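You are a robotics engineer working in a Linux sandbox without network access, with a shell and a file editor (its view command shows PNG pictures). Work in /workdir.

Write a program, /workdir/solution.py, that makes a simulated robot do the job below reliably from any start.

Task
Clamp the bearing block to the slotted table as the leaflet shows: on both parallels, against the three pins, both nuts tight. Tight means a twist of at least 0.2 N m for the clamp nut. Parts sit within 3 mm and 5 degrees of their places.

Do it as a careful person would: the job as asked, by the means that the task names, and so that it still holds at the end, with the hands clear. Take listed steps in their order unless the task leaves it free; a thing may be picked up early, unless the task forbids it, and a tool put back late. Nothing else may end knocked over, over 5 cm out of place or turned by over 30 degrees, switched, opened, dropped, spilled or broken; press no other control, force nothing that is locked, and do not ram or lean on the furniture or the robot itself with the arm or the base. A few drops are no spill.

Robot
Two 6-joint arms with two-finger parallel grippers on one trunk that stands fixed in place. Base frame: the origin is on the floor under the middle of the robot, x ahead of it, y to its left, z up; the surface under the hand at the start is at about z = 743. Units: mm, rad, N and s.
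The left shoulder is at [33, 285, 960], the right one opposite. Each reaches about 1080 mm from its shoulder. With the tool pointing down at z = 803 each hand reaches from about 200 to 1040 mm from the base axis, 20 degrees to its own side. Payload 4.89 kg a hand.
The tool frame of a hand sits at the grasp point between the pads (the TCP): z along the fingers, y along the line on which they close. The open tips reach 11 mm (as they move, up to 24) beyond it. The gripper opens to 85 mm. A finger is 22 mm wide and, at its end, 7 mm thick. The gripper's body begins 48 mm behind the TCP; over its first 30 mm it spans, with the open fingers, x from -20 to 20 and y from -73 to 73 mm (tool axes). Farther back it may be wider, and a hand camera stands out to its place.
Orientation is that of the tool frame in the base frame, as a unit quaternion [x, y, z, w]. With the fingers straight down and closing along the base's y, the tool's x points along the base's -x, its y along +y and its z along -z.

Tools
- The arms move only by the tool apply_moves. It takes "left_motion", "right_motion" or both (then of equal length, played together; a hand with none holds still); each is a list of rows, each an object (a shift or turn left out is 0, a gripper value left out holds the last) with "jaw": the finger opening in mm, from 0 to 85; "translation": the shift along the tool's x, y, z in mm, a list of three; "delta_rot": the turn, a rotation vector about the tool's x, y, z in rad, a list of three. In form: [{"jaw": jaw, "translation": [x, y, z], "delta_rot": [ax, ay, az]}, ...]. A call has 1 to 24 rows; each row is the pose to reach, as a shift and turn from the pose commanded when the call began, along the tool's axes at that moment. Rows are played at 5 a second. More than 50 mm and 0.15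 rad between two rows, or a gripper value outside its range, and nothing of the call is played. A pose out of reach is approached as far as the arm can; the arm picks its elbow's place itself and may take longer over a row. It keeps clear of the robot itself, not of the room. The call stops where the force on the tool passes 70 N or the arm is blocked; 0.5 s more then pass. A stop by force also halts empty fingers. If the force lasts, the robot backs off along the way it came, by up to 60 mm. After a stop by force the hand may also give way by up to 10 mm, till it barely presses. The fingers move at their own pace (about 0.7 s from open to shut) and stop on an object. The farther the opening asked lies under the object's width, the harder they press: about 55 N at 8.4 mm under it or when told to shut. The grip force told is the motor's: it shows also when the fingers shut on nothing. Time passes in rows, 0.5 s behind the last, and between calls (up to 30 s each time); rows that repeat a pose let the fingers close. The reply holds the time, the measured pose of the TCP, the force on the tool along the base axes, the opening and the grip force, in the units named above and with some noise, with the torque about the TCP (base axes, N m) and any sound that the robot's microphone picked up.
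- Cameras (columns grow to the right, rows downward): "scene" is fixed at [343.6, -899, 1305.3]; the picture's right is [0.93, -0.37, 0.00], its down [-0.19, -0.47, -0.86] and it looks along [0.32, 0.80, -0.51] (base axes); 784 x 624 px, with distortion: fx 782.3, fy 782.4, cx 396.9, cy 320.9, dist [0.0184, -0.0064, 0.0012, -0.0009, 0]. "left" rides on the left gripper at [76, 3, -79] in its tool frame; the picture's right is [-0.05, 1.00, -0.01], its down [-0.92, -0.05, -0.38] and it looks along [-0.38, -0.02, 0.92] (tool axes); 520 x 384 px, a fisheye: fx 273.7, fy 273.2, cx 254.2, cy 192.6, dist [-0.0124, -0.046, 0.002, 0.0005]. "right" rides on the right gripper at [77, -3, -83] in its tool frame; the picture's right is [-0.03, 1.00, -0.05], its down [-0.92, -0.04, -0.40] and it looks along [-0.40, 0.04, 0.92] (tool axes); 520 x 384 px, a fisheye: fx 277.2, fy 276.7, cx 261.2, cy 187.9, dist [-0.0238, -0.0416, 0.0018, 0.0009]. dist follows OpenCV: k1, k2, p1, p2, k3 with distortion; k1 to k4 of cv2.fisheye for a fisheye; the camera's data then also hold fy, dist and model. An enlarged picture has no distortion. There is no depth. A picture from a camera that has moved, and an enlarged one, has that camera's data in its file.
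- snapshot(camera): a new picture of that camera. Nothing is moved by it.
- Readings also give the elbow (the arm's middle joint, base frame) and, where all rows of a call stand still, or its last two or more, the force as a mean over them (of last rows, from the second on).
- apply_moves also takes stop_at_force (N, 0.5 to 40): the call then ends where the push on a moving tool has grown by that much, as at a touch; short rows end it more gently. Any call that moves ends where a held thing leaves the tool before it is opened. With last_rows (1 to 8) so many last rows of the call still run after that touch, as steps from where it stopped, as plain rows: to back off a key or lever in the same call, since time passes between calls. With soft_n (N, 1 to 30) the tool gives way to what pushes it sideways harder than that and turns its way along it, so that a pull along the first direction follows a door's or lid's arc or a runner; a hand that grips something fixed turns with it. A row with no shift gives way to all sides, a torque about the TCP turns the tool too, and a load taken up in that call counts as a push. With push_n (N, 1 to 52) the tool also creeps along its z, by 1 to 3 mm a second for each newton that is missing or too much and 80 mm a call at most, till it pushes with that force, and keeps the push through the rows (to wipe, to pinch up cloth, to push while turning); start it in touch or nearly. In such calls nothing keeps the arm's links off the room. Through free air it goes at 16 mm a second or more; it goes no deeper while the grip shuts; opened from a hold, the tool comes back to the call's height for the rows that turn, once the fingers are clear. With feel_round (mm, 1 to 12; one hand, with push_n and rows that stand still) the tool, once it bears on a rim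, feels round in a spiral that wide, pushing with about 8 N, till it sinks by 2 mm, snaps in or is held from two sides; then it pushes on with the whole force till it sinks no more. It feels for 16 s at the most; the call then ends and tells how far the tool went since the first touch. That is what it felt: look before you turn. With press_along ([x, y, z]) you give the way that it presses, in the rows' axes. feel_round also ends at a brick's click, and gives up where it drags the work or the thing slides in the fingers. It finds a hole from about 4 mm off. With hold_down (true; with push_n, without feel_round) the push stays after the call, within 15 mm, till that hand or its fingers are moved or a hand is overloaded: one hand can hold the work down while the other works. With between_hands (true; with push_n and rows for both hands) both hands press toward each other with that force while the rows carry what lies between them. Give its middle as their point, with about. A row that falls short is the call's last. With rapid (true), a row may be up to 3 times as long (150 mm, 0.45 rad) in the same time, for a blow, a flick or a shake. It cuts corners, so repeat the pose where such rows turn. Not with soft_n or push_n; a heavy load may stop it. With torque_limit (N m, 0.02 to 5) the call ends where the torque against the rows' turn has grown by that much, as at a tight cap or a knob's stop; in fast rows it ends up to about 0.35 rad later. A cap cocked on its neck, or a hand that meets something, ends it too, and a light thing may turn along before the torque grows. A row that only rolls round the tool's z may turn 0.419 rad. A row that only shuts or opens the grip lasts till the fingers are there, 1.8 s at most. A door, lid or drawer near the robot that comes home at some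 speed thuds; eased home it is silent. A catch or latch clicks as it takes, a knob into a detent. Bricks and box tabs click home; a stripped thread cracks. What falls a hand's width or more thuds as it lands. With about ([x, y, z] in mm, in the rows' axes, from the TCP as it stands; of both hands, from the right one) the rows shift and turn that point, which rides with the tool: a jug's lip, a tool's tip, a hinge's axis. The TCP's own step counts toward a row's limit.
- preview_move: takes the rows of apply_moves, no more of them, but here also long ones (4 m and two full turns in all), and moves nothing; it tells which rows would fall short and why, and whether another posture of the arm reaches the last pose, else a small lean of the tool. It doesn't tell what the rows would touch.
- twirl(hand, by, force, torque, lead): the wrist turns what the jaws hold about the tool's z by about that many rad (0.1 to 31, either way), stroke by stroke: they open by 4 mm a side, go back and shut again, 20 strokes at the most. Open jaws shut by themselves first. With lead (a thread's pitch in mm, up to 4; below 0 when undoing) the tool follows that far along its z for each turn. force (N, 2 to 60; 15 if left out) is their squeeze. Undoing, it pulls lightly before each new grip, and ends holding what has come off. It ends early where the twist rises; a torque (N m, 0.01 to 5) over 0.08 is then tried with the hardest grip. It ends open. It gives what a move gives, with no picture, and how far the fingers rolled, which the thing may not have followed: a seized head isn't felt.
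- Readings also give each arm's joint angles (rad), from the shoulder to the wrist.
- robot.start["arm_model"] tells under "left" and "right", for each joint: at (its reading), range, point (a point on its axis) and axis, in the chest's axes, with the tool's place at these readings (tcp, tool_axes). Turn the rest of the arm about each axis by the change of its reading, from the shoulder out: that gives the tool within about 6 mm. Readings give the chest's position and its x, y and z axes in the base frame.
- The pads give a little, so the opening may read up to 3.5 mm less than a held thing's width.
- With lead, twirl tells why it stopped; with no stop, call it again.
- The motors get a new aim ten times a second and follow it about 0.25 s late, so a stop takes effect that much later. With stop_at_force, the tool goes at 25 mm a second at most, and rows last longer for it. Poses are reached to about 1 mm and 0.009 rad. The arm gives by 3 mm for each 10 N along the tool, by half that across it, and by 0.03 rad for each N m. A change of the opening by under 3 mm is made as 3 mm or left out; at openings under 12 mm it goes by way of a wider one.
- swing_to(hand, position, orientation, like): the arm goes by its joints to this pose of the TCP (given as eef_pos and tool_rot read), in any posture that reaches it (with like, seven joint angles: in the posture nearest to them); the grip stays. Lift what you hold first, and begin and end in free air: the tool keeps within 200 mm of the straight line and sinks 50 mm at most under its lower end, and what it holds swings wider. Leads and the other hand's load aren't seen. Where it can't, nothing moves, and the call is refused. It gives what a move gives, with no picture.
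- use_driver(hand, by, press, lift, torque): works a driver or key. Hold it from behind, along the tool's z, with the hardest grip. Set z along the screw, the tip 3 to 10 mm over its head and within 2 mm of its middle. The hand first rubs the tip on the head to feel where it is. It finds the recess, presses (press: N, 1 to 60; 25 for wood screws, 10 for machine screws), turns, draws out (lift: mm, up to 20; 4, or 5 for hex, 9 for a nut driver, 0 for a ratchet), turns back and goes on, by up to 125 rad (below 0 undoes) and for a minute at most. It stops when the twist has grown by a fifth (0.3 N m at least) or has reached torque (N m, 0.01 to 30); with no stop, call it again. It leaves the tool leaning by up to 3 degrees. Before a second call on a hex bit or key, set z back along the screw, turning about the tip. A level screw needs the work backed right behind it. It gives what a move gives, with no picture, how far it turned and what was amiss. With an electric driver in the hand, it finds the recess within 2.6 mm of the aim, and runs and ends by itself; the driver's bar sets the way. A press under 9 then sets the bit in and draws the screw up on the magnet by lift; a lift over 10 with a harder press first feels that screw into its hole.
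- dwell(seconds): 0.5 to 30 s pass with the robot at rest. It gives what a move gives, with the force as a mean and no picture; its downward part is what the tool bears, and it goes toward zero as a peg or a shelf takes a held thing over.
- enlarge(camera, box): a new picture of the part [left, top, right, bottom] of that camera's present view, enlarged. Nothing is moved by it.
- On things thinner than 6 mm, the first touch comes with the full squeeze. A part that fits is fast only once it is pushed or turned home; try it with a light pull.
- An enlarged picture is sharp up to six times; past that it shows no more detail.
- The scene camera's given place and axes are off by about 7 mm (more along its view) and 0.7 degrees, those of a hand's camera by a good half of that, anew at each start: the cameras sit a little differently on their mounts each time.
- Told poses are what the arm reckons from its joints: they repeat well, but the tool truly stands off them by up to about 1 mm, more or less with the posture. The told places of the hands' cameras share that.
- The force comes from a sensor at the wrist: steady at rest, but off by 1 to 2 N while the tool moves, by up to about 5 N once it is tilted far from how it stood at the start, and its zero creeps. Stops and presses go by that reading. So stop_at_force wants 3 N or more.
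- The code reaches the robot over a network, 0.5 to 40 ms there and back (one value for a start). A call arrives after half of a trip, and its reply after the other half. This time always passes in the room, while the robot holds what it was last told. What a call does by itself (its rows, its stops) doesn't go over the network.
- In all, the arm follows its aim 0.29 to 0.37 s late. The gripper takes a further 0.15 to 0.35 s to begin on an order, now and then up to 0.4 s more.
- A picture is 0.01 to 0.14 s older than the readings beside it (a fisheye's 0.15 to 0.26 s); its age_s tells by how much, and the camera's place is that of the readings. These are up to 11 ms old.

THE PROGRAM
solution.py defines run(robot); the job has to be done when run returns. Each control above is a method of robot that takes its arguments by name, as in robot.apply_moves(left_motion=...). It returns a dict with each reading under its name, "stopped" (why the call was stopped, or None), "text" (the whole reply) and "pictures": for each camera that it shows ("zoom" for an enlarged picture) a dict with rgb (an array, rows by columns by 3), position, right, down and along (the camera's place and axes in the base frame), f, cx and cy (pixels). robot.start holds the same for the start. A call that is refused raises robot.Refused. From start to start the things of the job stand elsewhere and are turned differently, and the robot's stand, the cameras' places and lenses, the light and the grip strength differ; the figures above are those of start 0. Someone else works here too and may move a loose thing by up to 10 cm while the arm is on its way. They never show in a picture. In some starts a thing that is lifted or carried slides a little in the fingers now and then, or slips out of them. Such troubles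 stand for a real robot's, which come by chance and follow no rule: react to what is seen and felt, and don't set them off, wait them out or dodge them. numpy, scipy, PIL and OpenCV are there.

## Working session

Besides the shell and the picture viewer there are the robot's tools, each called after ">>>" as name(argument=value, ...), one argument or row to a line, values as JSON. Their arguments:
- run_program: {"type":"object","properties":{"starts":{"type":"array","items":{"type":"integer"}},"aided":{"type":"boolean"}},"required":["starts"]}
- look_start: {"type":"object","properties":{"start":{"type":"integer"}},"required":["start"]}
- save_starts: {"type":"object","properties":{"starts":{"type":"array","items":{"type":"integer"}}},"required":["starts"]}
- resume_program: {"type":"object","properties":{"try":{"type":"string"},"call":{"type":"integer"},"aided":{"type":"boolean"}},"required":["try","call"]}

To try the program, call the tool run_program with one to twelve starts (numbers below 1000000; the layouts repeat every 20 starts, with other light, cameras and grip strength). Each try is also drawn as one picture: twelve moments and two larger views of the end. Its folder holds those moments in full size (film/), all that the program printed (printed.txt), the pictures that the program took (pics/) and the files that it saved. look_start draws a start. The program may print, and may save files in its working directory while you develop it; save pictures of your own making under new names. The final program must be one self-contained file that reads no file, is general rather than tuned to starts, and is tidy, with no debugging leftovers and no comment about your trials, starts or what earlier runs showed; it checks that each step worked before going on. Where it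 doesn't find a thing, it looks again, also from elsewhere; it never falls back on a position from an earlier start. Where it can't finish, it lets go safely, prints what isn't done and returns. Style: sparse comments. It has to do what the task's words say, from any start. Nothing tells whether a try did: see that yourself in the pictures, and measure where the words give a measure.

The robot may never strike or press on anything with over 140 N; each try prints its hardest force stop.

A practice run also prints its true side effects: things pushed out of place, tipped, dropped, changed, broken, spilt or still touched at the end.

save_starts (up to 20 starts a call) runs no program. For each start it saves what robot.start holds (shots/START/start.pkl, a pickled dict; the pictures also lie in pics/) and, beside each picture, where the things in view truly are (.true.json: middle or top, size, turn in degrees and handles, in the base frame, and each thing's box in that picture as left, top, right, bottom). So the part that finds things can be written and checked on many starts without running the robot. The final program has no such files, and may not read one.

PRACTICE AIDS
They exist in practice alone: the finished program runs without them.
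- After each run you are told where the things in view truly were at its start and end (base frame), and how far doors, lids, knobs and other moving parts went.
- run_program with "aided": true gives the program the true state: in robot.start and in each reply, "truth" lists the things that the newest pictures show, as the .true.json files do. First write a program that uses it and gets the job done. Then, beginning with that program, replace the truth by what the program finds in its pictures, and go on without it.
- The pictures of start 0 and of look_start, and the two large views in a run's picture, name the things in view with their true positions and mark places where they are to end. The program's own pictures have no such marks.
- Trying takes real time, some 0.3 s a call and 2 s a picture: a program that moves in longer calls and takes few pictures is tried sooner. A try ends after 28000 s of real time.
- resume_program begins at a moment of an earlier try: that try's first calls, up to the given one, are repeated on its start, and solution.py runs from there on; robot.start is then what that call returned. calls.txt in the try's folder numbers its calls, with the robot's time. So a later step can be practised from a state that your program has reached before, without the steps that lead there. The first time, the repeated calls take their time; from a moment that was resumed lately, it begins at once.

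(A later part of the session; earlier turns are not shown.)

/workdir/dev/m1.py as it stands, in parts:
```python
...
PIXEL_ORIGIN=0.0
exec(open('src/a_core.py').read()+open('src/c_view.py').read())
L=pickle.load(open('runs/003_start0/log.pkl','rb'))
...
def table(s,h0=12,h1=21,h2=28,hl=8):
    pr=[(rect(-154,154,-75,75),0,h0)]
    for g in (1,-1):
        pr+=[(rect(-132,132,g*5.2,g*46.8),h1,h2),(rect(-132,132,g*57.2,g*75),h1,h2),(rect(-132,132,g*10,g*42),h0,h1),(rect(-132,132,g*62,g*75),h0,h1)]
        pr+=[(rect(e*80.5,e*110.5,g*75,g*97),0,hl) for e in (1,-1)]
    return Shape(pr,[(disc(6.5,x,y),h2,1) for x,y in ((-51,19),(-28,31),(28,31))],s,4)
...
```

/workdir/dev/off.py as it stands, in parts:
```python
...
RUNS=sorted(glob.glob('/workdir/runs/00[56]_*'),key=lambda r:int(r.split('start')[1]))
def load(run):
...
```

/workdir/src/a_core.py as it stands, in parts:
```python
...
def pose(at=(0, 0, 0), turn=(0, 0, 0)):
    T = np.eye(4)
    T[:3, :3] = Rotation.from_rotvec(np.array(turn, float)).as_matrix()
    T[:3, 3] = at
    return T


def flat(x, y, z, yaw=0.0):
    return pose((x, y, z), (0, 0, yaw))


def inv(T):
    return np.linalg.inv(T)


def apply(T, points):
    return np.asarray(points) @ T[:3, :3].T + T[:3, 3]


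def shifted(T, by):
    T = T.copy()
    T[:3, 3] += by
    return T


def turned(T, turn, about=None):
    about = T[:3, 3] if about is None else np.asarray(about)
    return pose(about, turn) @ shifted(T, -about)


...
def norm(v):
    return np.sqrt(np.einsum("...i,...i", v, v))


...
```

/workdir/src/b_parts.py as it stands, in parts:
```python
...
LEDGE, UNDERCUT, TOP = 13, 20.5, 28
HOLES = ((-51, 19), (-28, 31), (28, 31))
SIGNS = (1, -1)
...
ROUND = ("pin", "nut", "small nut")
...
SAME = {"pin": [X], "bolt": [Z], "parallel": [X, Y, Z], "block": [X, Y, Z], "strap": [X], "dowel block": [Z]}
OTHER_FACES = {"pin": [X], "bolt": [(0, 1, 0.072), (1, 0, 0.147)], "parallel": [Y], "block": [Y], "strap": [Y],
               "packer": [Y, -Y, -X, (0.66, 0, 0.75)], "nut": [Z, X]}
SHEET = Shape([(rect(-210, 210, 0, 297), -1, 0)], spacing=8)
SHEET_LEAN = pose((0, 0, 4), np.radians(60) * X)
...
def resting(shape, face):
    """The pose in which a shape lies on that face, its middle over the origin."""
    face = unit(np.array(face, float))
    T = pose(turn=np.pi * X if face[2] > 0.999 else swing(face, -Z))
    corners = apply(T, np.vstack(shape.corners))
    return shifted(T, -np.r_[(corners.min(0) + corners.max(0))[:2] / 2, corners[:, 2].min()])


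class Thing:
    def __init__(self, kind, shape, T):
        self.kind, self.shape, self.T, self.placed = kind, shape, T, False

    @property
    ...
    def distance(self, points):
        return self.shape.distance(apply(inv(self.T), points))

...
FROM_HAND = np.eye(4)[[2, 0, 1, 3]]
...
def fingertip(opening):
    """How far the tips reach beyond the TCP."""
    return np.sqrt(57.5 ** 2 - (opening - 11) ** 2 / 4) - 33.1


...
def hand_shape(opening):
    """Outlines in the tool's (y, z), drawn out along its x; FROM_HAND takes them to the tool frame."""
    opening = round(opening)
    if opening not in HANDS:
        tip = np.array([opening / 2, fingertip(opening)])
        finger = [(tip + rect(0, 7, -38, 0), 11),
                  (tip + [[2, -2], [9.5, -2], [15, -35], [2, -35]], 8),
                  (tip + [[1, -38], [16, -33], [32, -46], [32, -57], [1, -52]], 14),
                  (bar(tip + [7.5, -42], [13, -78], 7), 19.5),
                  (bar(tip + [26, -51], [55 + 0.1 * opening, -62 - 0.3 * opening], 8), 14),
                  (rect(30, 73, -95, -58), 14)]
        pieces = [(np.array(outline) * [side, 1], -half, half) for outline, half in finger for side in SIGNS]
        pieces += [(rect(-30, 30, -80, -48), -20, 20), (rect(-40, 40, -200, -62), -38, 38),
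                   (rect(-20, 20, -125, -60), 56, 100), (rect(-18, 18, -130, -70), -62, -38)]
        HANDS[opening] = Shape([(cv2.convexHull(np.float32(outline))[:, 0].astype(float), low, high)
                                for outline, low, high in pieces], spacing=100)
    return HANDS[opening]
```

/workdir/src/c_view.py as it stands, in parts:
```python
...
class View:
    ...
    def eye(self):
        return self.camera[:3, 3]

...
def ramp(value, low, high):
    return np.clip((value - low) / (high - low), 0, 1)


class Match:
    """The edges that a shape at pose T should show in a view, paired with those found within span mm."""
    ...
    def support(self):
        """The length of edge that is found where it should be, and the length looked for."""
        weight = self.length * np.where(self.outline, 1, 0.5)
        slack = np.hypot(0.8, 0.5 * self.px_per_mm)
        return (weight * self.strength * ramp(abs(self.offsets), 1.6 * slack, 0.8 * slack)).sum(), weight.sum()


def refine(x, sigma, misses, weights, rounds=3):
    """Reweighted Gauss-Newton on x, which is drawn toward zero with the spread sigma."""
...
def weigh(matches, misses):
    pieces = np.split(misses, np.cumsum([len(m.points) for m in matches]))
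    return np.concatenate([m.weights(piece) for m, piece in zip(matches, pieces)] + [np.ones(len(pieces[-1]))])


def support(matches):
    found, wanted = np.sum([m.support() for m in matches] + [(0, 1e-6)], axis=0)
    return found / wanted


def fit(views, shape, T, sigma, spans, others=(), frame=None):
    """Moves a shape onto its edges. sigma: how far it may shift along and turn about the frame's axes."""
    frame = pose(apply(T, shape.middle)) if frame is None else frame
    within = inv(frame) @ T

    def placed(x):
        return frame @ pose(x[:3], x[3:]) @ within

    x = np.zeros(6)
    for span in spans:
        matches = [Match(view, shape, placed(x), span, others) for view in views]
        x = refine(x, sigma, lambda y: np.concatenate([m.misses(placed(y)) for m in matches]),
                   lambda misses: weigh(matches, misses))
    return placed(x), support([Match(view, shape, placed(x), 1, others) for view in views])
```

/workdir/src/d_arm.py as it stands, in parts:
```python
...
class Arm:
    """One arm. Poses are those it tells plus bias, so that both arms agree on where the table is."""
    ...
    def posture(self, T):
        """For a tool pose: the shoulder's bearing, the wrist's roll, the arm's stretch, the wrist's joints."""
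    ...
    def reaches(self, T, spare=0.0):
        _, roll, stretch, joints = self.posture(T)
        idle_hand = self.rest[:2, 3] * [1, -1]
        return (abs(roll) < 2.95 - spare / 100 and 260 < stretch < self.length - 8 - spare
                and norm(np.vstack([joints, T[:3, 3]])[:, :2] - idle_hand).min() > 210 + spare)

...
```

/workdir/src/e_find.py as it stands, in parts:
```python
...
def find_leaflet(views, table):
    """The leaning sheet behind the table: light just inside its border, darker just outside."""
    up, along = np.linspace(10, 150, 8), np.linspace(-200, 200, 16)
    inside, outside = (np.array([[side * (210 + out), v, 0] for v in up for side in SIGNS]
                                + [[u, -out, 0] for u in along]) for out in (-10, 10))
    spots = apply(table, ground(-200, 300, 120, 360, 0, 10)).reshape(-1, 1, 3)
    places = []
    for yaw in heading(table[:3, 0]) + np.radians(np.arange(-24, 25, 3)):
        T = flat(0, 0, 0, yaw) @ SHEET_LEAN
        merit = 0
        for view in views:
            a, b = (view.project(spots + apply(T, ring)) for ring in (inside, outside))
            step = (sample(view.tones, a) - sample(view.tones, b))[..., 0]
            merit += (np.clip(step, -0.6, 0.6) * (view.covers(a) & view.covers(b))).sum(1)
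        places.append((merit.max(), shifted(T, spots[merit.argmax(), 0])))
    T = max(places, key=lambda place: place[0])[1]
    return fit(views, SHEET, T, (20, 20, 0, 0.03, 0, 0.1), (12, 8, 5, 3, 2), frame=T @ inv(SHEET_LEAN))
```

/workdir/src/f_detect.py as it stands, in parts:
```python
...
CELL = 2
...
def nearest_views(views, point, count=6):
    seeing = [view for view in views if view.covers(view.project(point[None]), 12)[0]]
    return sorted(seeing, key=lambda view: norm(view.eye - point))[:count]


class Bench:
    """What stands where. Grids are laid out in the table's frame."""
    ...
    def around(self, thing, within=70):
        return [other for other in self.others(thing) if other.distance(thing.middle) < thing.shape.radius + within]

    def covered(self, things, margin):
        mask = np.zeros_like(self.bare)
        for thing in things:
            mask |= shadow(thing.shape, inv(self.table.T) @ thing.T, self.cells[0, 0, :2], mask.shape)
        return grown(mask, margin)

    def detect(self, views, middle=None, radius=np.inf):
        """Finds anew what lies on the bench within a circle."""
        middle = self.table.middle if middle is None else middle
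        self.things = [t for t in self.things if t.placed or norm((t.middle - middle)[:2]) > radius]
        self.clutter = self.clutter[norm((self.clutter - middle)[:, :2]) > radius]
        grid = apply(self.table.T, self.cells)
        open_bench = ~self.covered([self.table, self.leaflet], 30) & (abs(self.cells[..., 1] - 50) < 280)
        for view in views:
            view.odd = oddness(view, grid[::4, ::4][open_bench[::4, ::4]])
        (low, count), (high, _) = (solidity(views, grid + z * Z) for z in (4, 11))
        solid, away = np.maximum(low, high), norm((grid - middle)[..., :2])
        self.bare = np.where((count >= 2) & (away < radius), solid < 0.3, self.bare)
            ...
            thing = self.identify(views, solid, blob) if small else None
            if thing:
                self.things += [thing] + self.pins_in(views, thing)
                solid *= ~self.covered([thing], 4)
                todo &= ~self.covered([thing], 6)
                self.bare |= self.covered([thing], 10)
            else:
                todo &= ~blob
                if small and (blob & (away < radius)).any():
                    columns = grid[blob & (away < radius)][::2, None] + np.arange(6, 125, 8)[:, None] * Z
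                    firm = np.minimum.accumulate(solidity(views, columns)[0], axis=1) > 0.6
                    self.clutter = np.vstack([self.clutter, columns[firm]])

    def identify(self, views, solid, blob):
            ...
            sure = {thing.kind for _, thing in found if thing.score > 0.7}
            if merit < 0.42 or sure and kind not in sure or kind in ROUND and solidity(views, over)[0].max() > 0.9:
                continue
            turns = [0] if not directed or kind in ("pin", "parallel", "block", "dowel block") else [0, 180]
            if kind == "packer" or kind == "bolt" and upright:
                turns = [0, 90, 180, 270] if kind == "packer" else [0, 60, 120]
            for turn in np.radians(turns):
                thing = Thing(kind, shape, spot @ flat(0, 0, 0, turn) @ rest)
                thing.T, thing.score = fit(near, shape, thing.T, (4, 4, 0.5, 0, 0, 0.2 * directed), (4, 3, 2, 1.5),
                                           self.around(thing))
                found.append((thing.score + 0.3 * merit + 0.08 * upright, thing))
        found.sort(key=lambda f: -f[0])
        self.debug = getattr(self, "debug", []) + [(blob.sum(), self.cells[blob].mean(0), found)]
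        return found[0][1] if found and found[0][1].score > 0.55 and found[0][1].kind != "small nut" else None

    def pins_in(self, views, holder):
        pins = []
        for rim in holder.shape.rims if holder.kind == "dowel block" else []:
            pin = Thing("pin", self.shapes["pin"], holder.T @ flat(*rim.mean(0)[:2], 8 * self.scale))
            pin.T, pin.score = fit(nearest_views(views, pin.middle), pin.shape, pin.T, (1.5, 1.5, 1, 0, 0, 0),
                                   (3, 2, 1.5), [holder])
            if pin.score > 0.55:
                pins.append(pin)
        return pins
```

View /workdir/v/a.png

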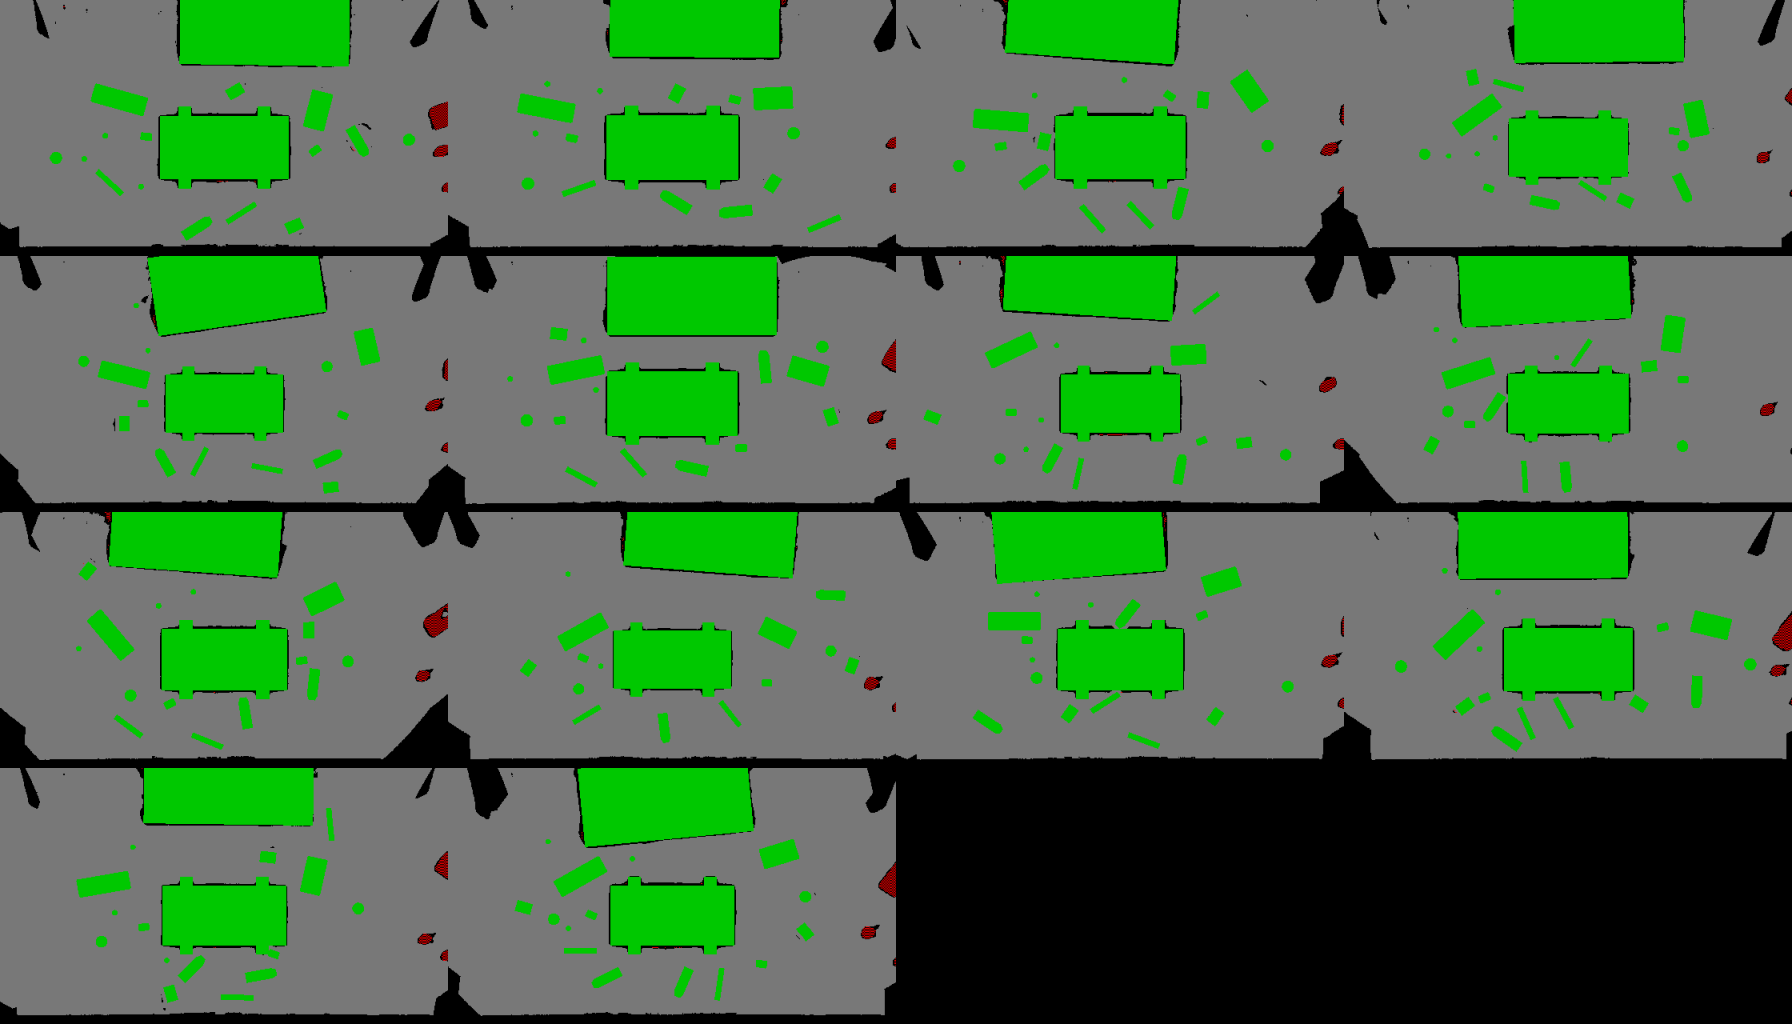

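```bash
cd /workdir && python3 - <<'EOF'
p='src/c_view.py'; s=open(p).read()
a=s.index('def fit(views')
s=s[:a]+'''def fit(views, things, sigma, spans, others=(), frame=None):
    """The common move that lays things onto their edges, and the share of their edges that is then found.

    sigma: how far they may shift along and turn about the frame's axes.
    """
    frame = pose(things[0].middle) if frame is None else frame
    pairs = list(itertools.product(views, things))

    def move(y):
        return frame @ pose(y[:3], y[3:]) @ inv(frame)

    def match(span):
        return [Match(view, thing.shape, move(x) @ thing.T, span, [other for other in others if other is not thing])
                for view, thing in pairs]

    def misses(y):
        D = move(y)
        return np.concatenate([m.misses(D @ thing.T) for m, (_, thing) in zip(matches, pairs)])

    x = np.zeros(6)
    for span in spans:
        matches = match(span)
        x = refine(x, sigma, misses, lambda values: weigh(matches, values))
    return move(x), support(match(1))


def fitted(views, thing, sigma, spans, others=(), frame=None):
    D, score = fit(views, [thing], sigma, spans, others, frame)
    return Thing(thing.kind, thing.shape, D @ thing.T, score)
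'''
open(p,'w').write(s)
p='src/b_parts.py'; s=open(p).read()
s=s.replace('''    def __init__(self, kind, shape, T):
        self.kind, self.shape, self.T, self.placed = kind, shape, T, False
''','''    """A shape at a pose. score: the share of its edges that was seen; place: where it has been fitted."""

    def __init__(self, kind, shape, T, score=0.0):
        self.kind, self.shape, self.T, self.score, self.place = kind, shape, T, score, None

    def at(self, T):
        return Thing(self.kind, self.shape, T)
''')
s=s.replace("spacing=100)","spacing=15)")
open(p,'w').write(s)
p='src/e_find.py'; s=open(p).read()
s=s.replace('''    return fit(views, SHEET, T, (20, 20, 0, 0.03, 0, 0.1), (12, 8, 5, 3, 2), frame=T @ inv(SHEET_LEAN))''',
'''    return fitted(views, Thing("leaflet", SHEET, T), (20, 20, 0, 0.03, 0, 0.1), (12, 8, 5, 3, 2),
                  frame=T @ inv(SHEET_LEAN))''')
open(p,'w').write(s)
p='src/f_detect.py'; s=open(p).read()
s=s.replace('''                thing.T, thing.score = fit(near, shape, thing.T, (4, 4, 0.5, 0, 0, 0.2 * directed), (4, 3, 2, 1.5),
                                           self.around(thing))
''','''                thing = fitted(near, thing, (4, 4, 0, 0, 0, 0.2 * directed), (4, 3, 2, 1.5), self.around(thing))
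''')
s=s.replace('''            pin.T, pin.score = fit(nearest_views(views, pin.middle), pin.shape, pin.T, (1.5, 1.5, 1, 0, 0, 0),
                                   (3, 2, 1.5), [holder])
''','''            pin = fitted(nearest_views(views, pin.middle), pin, (1.5, 1.5, 1, 0, 0, 0), (3, 2, 1.5), [holder])
''')
s=s.replace("t.placed or","t.place or")
s=s.replace('''                if small and (blob & (away < radius)).any():''','''                if small and ndimage.binary_erosion(blob & (away < radius), np.ones((3, 3))).any():''')
s=s.replace('''        self.debug = getattr(self, "debug", []) + [(blob.sum(), self.cells[blob].mean(0), found)]
''','')
open(p,'w').write(s)
EOF
cat > src/g_plan.py <<'EOF'


# ---------------------------------------------------------------- choosing a grip

AROUND = [np.array([np.sin(a), np.cos(a), 0]) for a in np.radians([0, 90, 30, 150, 60, 120])]
# Per kind: the point that is gripped, the lines to close along, the width, how far the tips pass the point, a cost.
GRIPS = {
    "pin": [((0, 0, 33), [Y], 12, 10, 0)],
    "bolt": [((0, 0, 56), AROUND[:1], 8, 11, 0), ((0, 0, 56), AROUND[1:], 8, 11, 4), ((0, 0, 30), AROUND, 8, 9, 25)],
    "parallel": [((x, 0, 8), [Y], 12, 5, abs(x)) for x in (0, 9, -9, 20, -20)]
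                + [((0, 0, 7), [Z], 14, 3, 10), ((0, 0, 7), [X], 80, 3, 20)],
    "block": [((x, 0, 11), [Y], 50, 7, 2 * abs(x)) for x in (0, 7, -7, 15, -15)] + [((0, 0, 10), [Z], 20, 7, 10)],
    "packer": [((-3, 0, 24), [Y, -Y], 26, 12, 0), ((-9, 0, 34), [Y, -Y], 26, 6, 10),
               ((0, 0, 14), [X, -X], 38, 7, 15), ((-13, 0, 39), [X, -X], 12, 2.5, 30)],
    "strap": [((x, 0, 7), [Y, -Y], 24, 4, abs(x + 3)) for x in (-3, -12, 6, -21, 15)] + [((-12, 0, 6), [Z], 12, 8, 10)],
    "nut": [((0, 0, 9.5), [Y], 28, 5, 0)],
}


def alike(thing):
    """The moves, in its own frame, that leave a part as it was."""
    flips = [np.eye(4)] + [turned(np.eye(4), np.pi * axis, thing.shape.middle) for axis in SAME.get(thing.kind, [])]
    spins = np.radians(np.arange(0, 360, 20)) if thing.kind in ROUND else [0]
    return [flip @ flat(0, 0, 0, spin) for flip in flips for spin in spins]


def lean(T):
    return np.degrees(np.arccos(np.clip(-T[2, 2], -1, 1)))


def grips(kind, scale):
    """The ways to hold a part: their cost, the tool's pose in the part's frame and the width."""
    for point, lines, width, depth, cost in GRIPS[kind]:
        for line, tilt in itertools.product(lines, np.radians(np.arange(0, 360, 7.5))):
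            down = X if line[2] else -Z
            T = pose(np.multiply(point, scale))
            T[:3, :3] = np.array([np.cross(line, down), line, down]).T
            for aside, past in ((0, depth), (5, 4), (-5, 4), (8, 3), (-8, 3)):
                pad = pose((aside, 0, past * scale - fingertip(min(width * scale, 85))))
                yield cost + 2 * abs(aside), T @ pose(turn=tilt * Y) @ pad, width * scale


class Hop:
    """A way to take a part from one pose to another: each with the opening that has room there."""

    def __init__(self, cost, arm, thing, grip, width, start, end):
        self.cost, self.arm, self.thing, self.grip, self.width = cost, arm, thing, grip, width
        (self.start, self.opening), (self.end, self.release) = start, end


class Planner:
    def __init__(self, bench, arms):
        self.bench, self.arms = bench, arms

    def gaps(self, arm, T, opening, things):
        """How far the hand and the wrist at a tool pose stay from each thing and from the clutter."""
        hand = Thing("hand", hand_shape(opening), T @ FROM_HAND)
        own, joints = hand.points, arm.posture(T)[3]
        low, high = own.min(0) - 10, own.max(0) + 10
        gaps = []
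        for thing in things + [None]:
            points = thing.points if thing else self.bench.clutter
            gap = hand.distance(points[((points > low) & (points < high)).all(1)]).min(initial=99)
            if thing and thing.shape.radius > 50:
                gap = min(gap, thing.distance(own).min(), thing.distance(joints).min() - 62)
            else:
                gap = min(gap, norm(points[::5, None] - joints).min(initial=999) - 62)
            gaps.append(gap - 6 * (thing is self.bench.leaflet))
        return np.array(gaps)

    def aloft(self, T, held=None):
        """The pose raised until the hand and what it holds pass over all parts."""
        points = apply(T @ FROM_HAND, hand_shape(12).points)
        if held:
            points = np.vstack([points, apply(T, held.points)])
        return shifted(T, max(0, self.bench.height + 90 * self.bench.scale + 12 - points[:, 2].min()) * Z)

    def stance(self, arm, thing, T, grip, width, others):
        """What it costs to hold a part at a pose, and the best opening there."""
        tool = T @ grip
        if lean(tool) > 58 or not arm.reaches(tool, 4) or not arm.reaches(self.aloft(tool, thing.at(inv(grip))), 2):
            return np.inf, 0
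        _, roll, stretch, joints = arm.posture(tool)
        lowest = min(apply(tool @ FROM_HAND, np.vstack(hand_shape(width).corners))[:, 2].min(), joints[:, 2].min() - 70)
        best = np.inf, 0
        if lowest > self.bench.height + 1.4:
            for opening in np.minimum(width + np.array([16, 10, 6]), 85):
                gaps = self.gaps(arm, tool, opening, others + [thing.at(T)])
                if gaps.min() > 1.5:
                    best = min(best, ((np.maximum(7 - gaps, 0) ** 2).sum(), opening))
                if best[0] < 4 or gaps.min() < -6:
                    break
        strain = 8 * ramp(abs(roll), 1, 3) + 10 * ramp(stretch, arm.length - 200, arm.length)
        return best[0] + lean(tool) + strain, best[1]

    def hop(self, thing, ends, limit=250, upright=False):
        """The cheapest way to bring a part to one of the ends, (cost, poses that it passes) each, or None."""
        others = self.bench.others(thing)
        same = np.array(alike(thing))
        starts = [(0, [thing.T @ S]) for S in same]
        ends = [(cost, [T @ S for T in path]) for cost, path in ends for S in same]
        costs = [np.array([cost for cost, _ in side]) for side in (starts, ends)]
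        ups = [np.array([path[0][2, :3] for _, path in side]) for side in (starts, ends)]
        options = []
        for cost, grip, width in grips(thing.kind, self.bench.scale):
            leans = [np.degrees(np.arccos(np.clip(-up @ grip[:3, 2], -1, 1))) for up in ups]
            bounds = [c + np.where(angle < 58, angle, np.inf) for c, angle in zip(costs, leans)]
            if width < 82 and not (upright and cost + lean(grip) > 1):
                options.append((cost + bounds[0].min() + bounds[1].min(), cost, grip, width, bounds))

        def cheapest(side, bounds, budget):
            best = budget, None
            for i in np.argsort(bounds):
                if bounds[i] >= best[0]:
                    break
                extra, path = side[i]
                each, openings = zip(*(self.stance(arm, thing, T, grip, width, others) for T in path))
                if extra + max(each) < best[0]:
                    best = extra + max(each), (path[-1], min(openings))
            return best

        found = None
        for (least, cost, grip, width, bounds), arm in itertools.product(sorted(options, key=lambda o: o[0]), self.arms):
            if least >= limit:
                break
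            taking, start = cheapest(starts, bounds[0], limit - cost - bounds[1].min())
            leaving, end = cheapest(ends, bounds[1], limit - cost - taking) if start else (0, None)
            if end:
                found = Hop(cost + taking + leaving, arm, thing, grip, width, start, end)
                limit = found.cost - 3
        return found

    def free_spots(self, thing, count=4):
        """Spots of bare bench with room for a part, near the table and within reach of both arms if possible."""
        bench = self.bench
        free = ndimage.binary_closing(bench.bare, np.ones((3, 3))) & ~bench.covered(bench.others(), 0)
        room = cv2.distanceTransform(np.uint8(free), cv2.DIST_L2, 3) * CELL - thing.shape.radius
        grid = apply(bench.table.T, bench.cells)
        farthest = np.max([norm((grid - arm.base)[..., :2]) for arm in self.arms], axis=0)
        cost = np.where(room > 6, 30 * ramp(room, 40, 6) + 0.3 * np.maximum(farthest - 780, 0), np.inf)
        cost += 0.03 * norm(bench.cells) + 0.3 * np.maximum(560 - grid[..., 0], 0)
        spots = []
        while len(spots) < count and np.isfinite(cost.min()):
            best = np.unravel_index(cost.argmin(), cost.shape)
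            spots.append((cost[best], bench.table.T @ pose(bench.cells[best])))
            cost[norm(grid - grid[best]) < 120] = np.inf
        return spots

    def detour(self, thing):
        """A way to a free spot, with the part set upright there if one hop can do it."""
        for faces in ([-Z], [face for face in OTHER_FACES[thing.kind] if face[2] < 0.5]):
            ends = [(cost, [spot @ flat(0, 0, 0, yaw) @ resting(thing.shape, face)])
                    for cost, spot in self.free_spots(thing) for face in faces
                    for yaw in np.radians([0] if thing.kind in ROUND and face[2] else np.arange(0, 360, 45))]
            found = self.hop(thing, ends)
            if found:
                return found
        return None


class Place:
    """Where a part belongs; entry is where it is set down before it goes there."""

    def __init__(self, bench, kind, x, y, z):
        yaw = np.pi if x > 0 and kind in ("packer", "strap") else 0
        self.kind, self.side, self.thing = kind, np.sign(x), None
        self.T = bench.table.T @ flat(*np.multiply((x, y, z), bench.scale), yaw)
        self.lead_in = bench.table.T[:3, 0] * self.side * (81 * bench.scale + 2.5) * (kind == "bolt")

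    @property
    def path(self):
        return [shifted(self.T, self.lead_in)] * (self.kind == "bolt") + [self.T]


def leaflet_steps(bench):
    steps = [("pin", [(x, y, LEDGE) for x, y in HOLES]),
             ("bolt", [(64 * i, 0, LEDGE) for i in SIGNS]),
             ("parallel", [(0, 16 * i, TOP) for i in SIGNS]),
             ("block", [(0, 0, 42)]),
             ("packer", [(105 * i, 0, TOP) for i in SIGNS]),
             ("strap", [(72 * i, 0, 62) for i in SIGNS]),
             ("nut", [(64 * i, 0, 74) for i in SIGNS])]
    return [[Place(bench, kind, *at) for at in spots] for kind, spots in steps]
EOF
cat >> dev/off.py <<'EOF'
def loadbench(run):
    st,L=pickle.load(open(run+'/log.pkl','rb'))
    class R: start=st
    arms=[Arm(R,n) for n in ('left','right')]; c=pickle.load(open(run+'/cal.pkl','rb'))
    B=Bench(c['T'],c['s'],c['leaf']); th,B.clutter,B.bare=pickle.load(open(run+'/det.pkl','rb'))
    B.clutter=B.clutter[apply(inv(B.table.T),B.clutter)[:,0]>400]
    for k,T in th:
        if T[2,3]<B.height+4: T[2,3]=B.height-B.shapes[k].low[2]
        B.things.append(Thing(k,B.shapes[k],T))
    return arms,B
EOF
cat > dev/t6.py <<'EOF'
exec(open('dev/off.py').read())
sel=sys.argv[1:]
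for run in RUNS:
    if sel and run.split('start')[1] not in sel: continue
    arms,B=loadbench(run); P=Planner(B,arms); out=[]; t0=time.time()
    for step in leaflet_steps(B):
        for n in range(len(step)+3):
            places=[p for p in step if not p.thing]
            if not places: break
            loose=[t for t in B.things if t.kind==step[0].kind and not t.place]
            hs=[P.hop(t,[(0,p.path) for p in places],90,t.kind=='nut') for t in loose]; hs=[h for h in hs if h]
            if hs:
                h=min(hs,key=lambda h:h.cost); p=min(places,key=lambda p:norm(p.T[:2,3]-h.end[:2,3])); p.thing=h.thing; h.thing.place=p; tag=''
            else:
                h=P.detour(loose[0]); tag='*'
                if not h: out.append('FAIL '+step[0].kind); break
            out.append('%s%s%s%.0f'%(tag,h.thing.kind[:3],h.arm.name[0].upper(),h.cost)+('/%.0f°'%lean(h.start@h.grip) if lean(h.start@h.grip)>1 else '')); h.thing.T=h.end
    print(run[-7:],'%.0fs'%(time.time()-t0),' '.join(out),flush=True)
EOF
timeout 560 python3 -m dev.t6
```

```text
_start0 8s pinL5 pinL6 pinL8 bolR2 bolL9 parL15 parL28 bloR6 pacR3 pacR15 strR4 strL4 nutR1 nutL4
_start1 6s pinR8 pinL24/8° pinL41/8° bolR3 bolR15 parR10 parR22 bloR3 pacR1 pacR5 strR1 strR3 nutR0 nutL7
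_start2 4s pinL0 pinL1 pinL7 bolL6 bolL11 parL11 parL23 bloR43/8° pacL12 pacL30/8° strL1 strL1 nutL0 nutR11
_start3 22s pinL0 pinL0 pinL1 bolR5 bolL4 parL18 parL72 bloR6 pacL5 pacL6 strL2 strR6 nutL1 nutR3
_start4 14s pinL2 pinL7 pinL49/15° bolR3 bolL5 parR14 parL38 bloR1 pacL1 pacR29/7° strL2 strR2 nutR0 nutL5
_start7 6s pinL1 pinL2 pinL8 bolL4 bolL8 parL11 parL23 bloR79/23° pacL8 pacR27/8° strL5 strR52/8° nutL0 *nutR68/23° nutL3
_start8 14s pinL6 pinL7 pinL30/8° bolR5 bolL9 parL19 *parR128/30° parL41 bloR15 pacL5 pacR5 strR4 strL9 nutR4 nutL6
start11 5s pinL0 pinL1 pinL4 bolL6 bolR25 parL12 parL36 bloR28/8° pacL3 pacR20 strL2 strL11 nutL1 nutR5
start12 6s pinL0 pinL2 pinL7 bolR3 bolL4 parL12 parL28 bloR1 pacR0 pacL7 strR0 strR1 nutR0 nutL2
start14 12s pinL6 pinL11 pinL44/15° bolR3 bolL10 parR15 parL42 bloR3 pacL6 pacR9 strR5 strR10 nutR2 nutL5
start17 13s pinL6 pinL28/8° pinL29/8° bolL12 bolR15 parL18 parL36 FAIL block pacR5 pacL6 strL7 strL57/8° nutL5 nutR6
start18 6s pinR9 pinR39/15° pinL84/30° bolR3 bolL12 parR11 parR23 bloR3 pacR3 pacL8 strR1 strR3 nutR0 nutL11
start19 6s pinL2 pinL3 pinL10 bolR1 bolL5 parL13 parR35 bloR0 pacL1 pacR2 strL1 strR4 nutR0 nutL5
start29 9s pinL5 pinR8 pinL14 bolR4 bolL8 parR12 parR32 bloR5 pacR3 pacL15 strR2 strR3 nutR1 nutL5
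```

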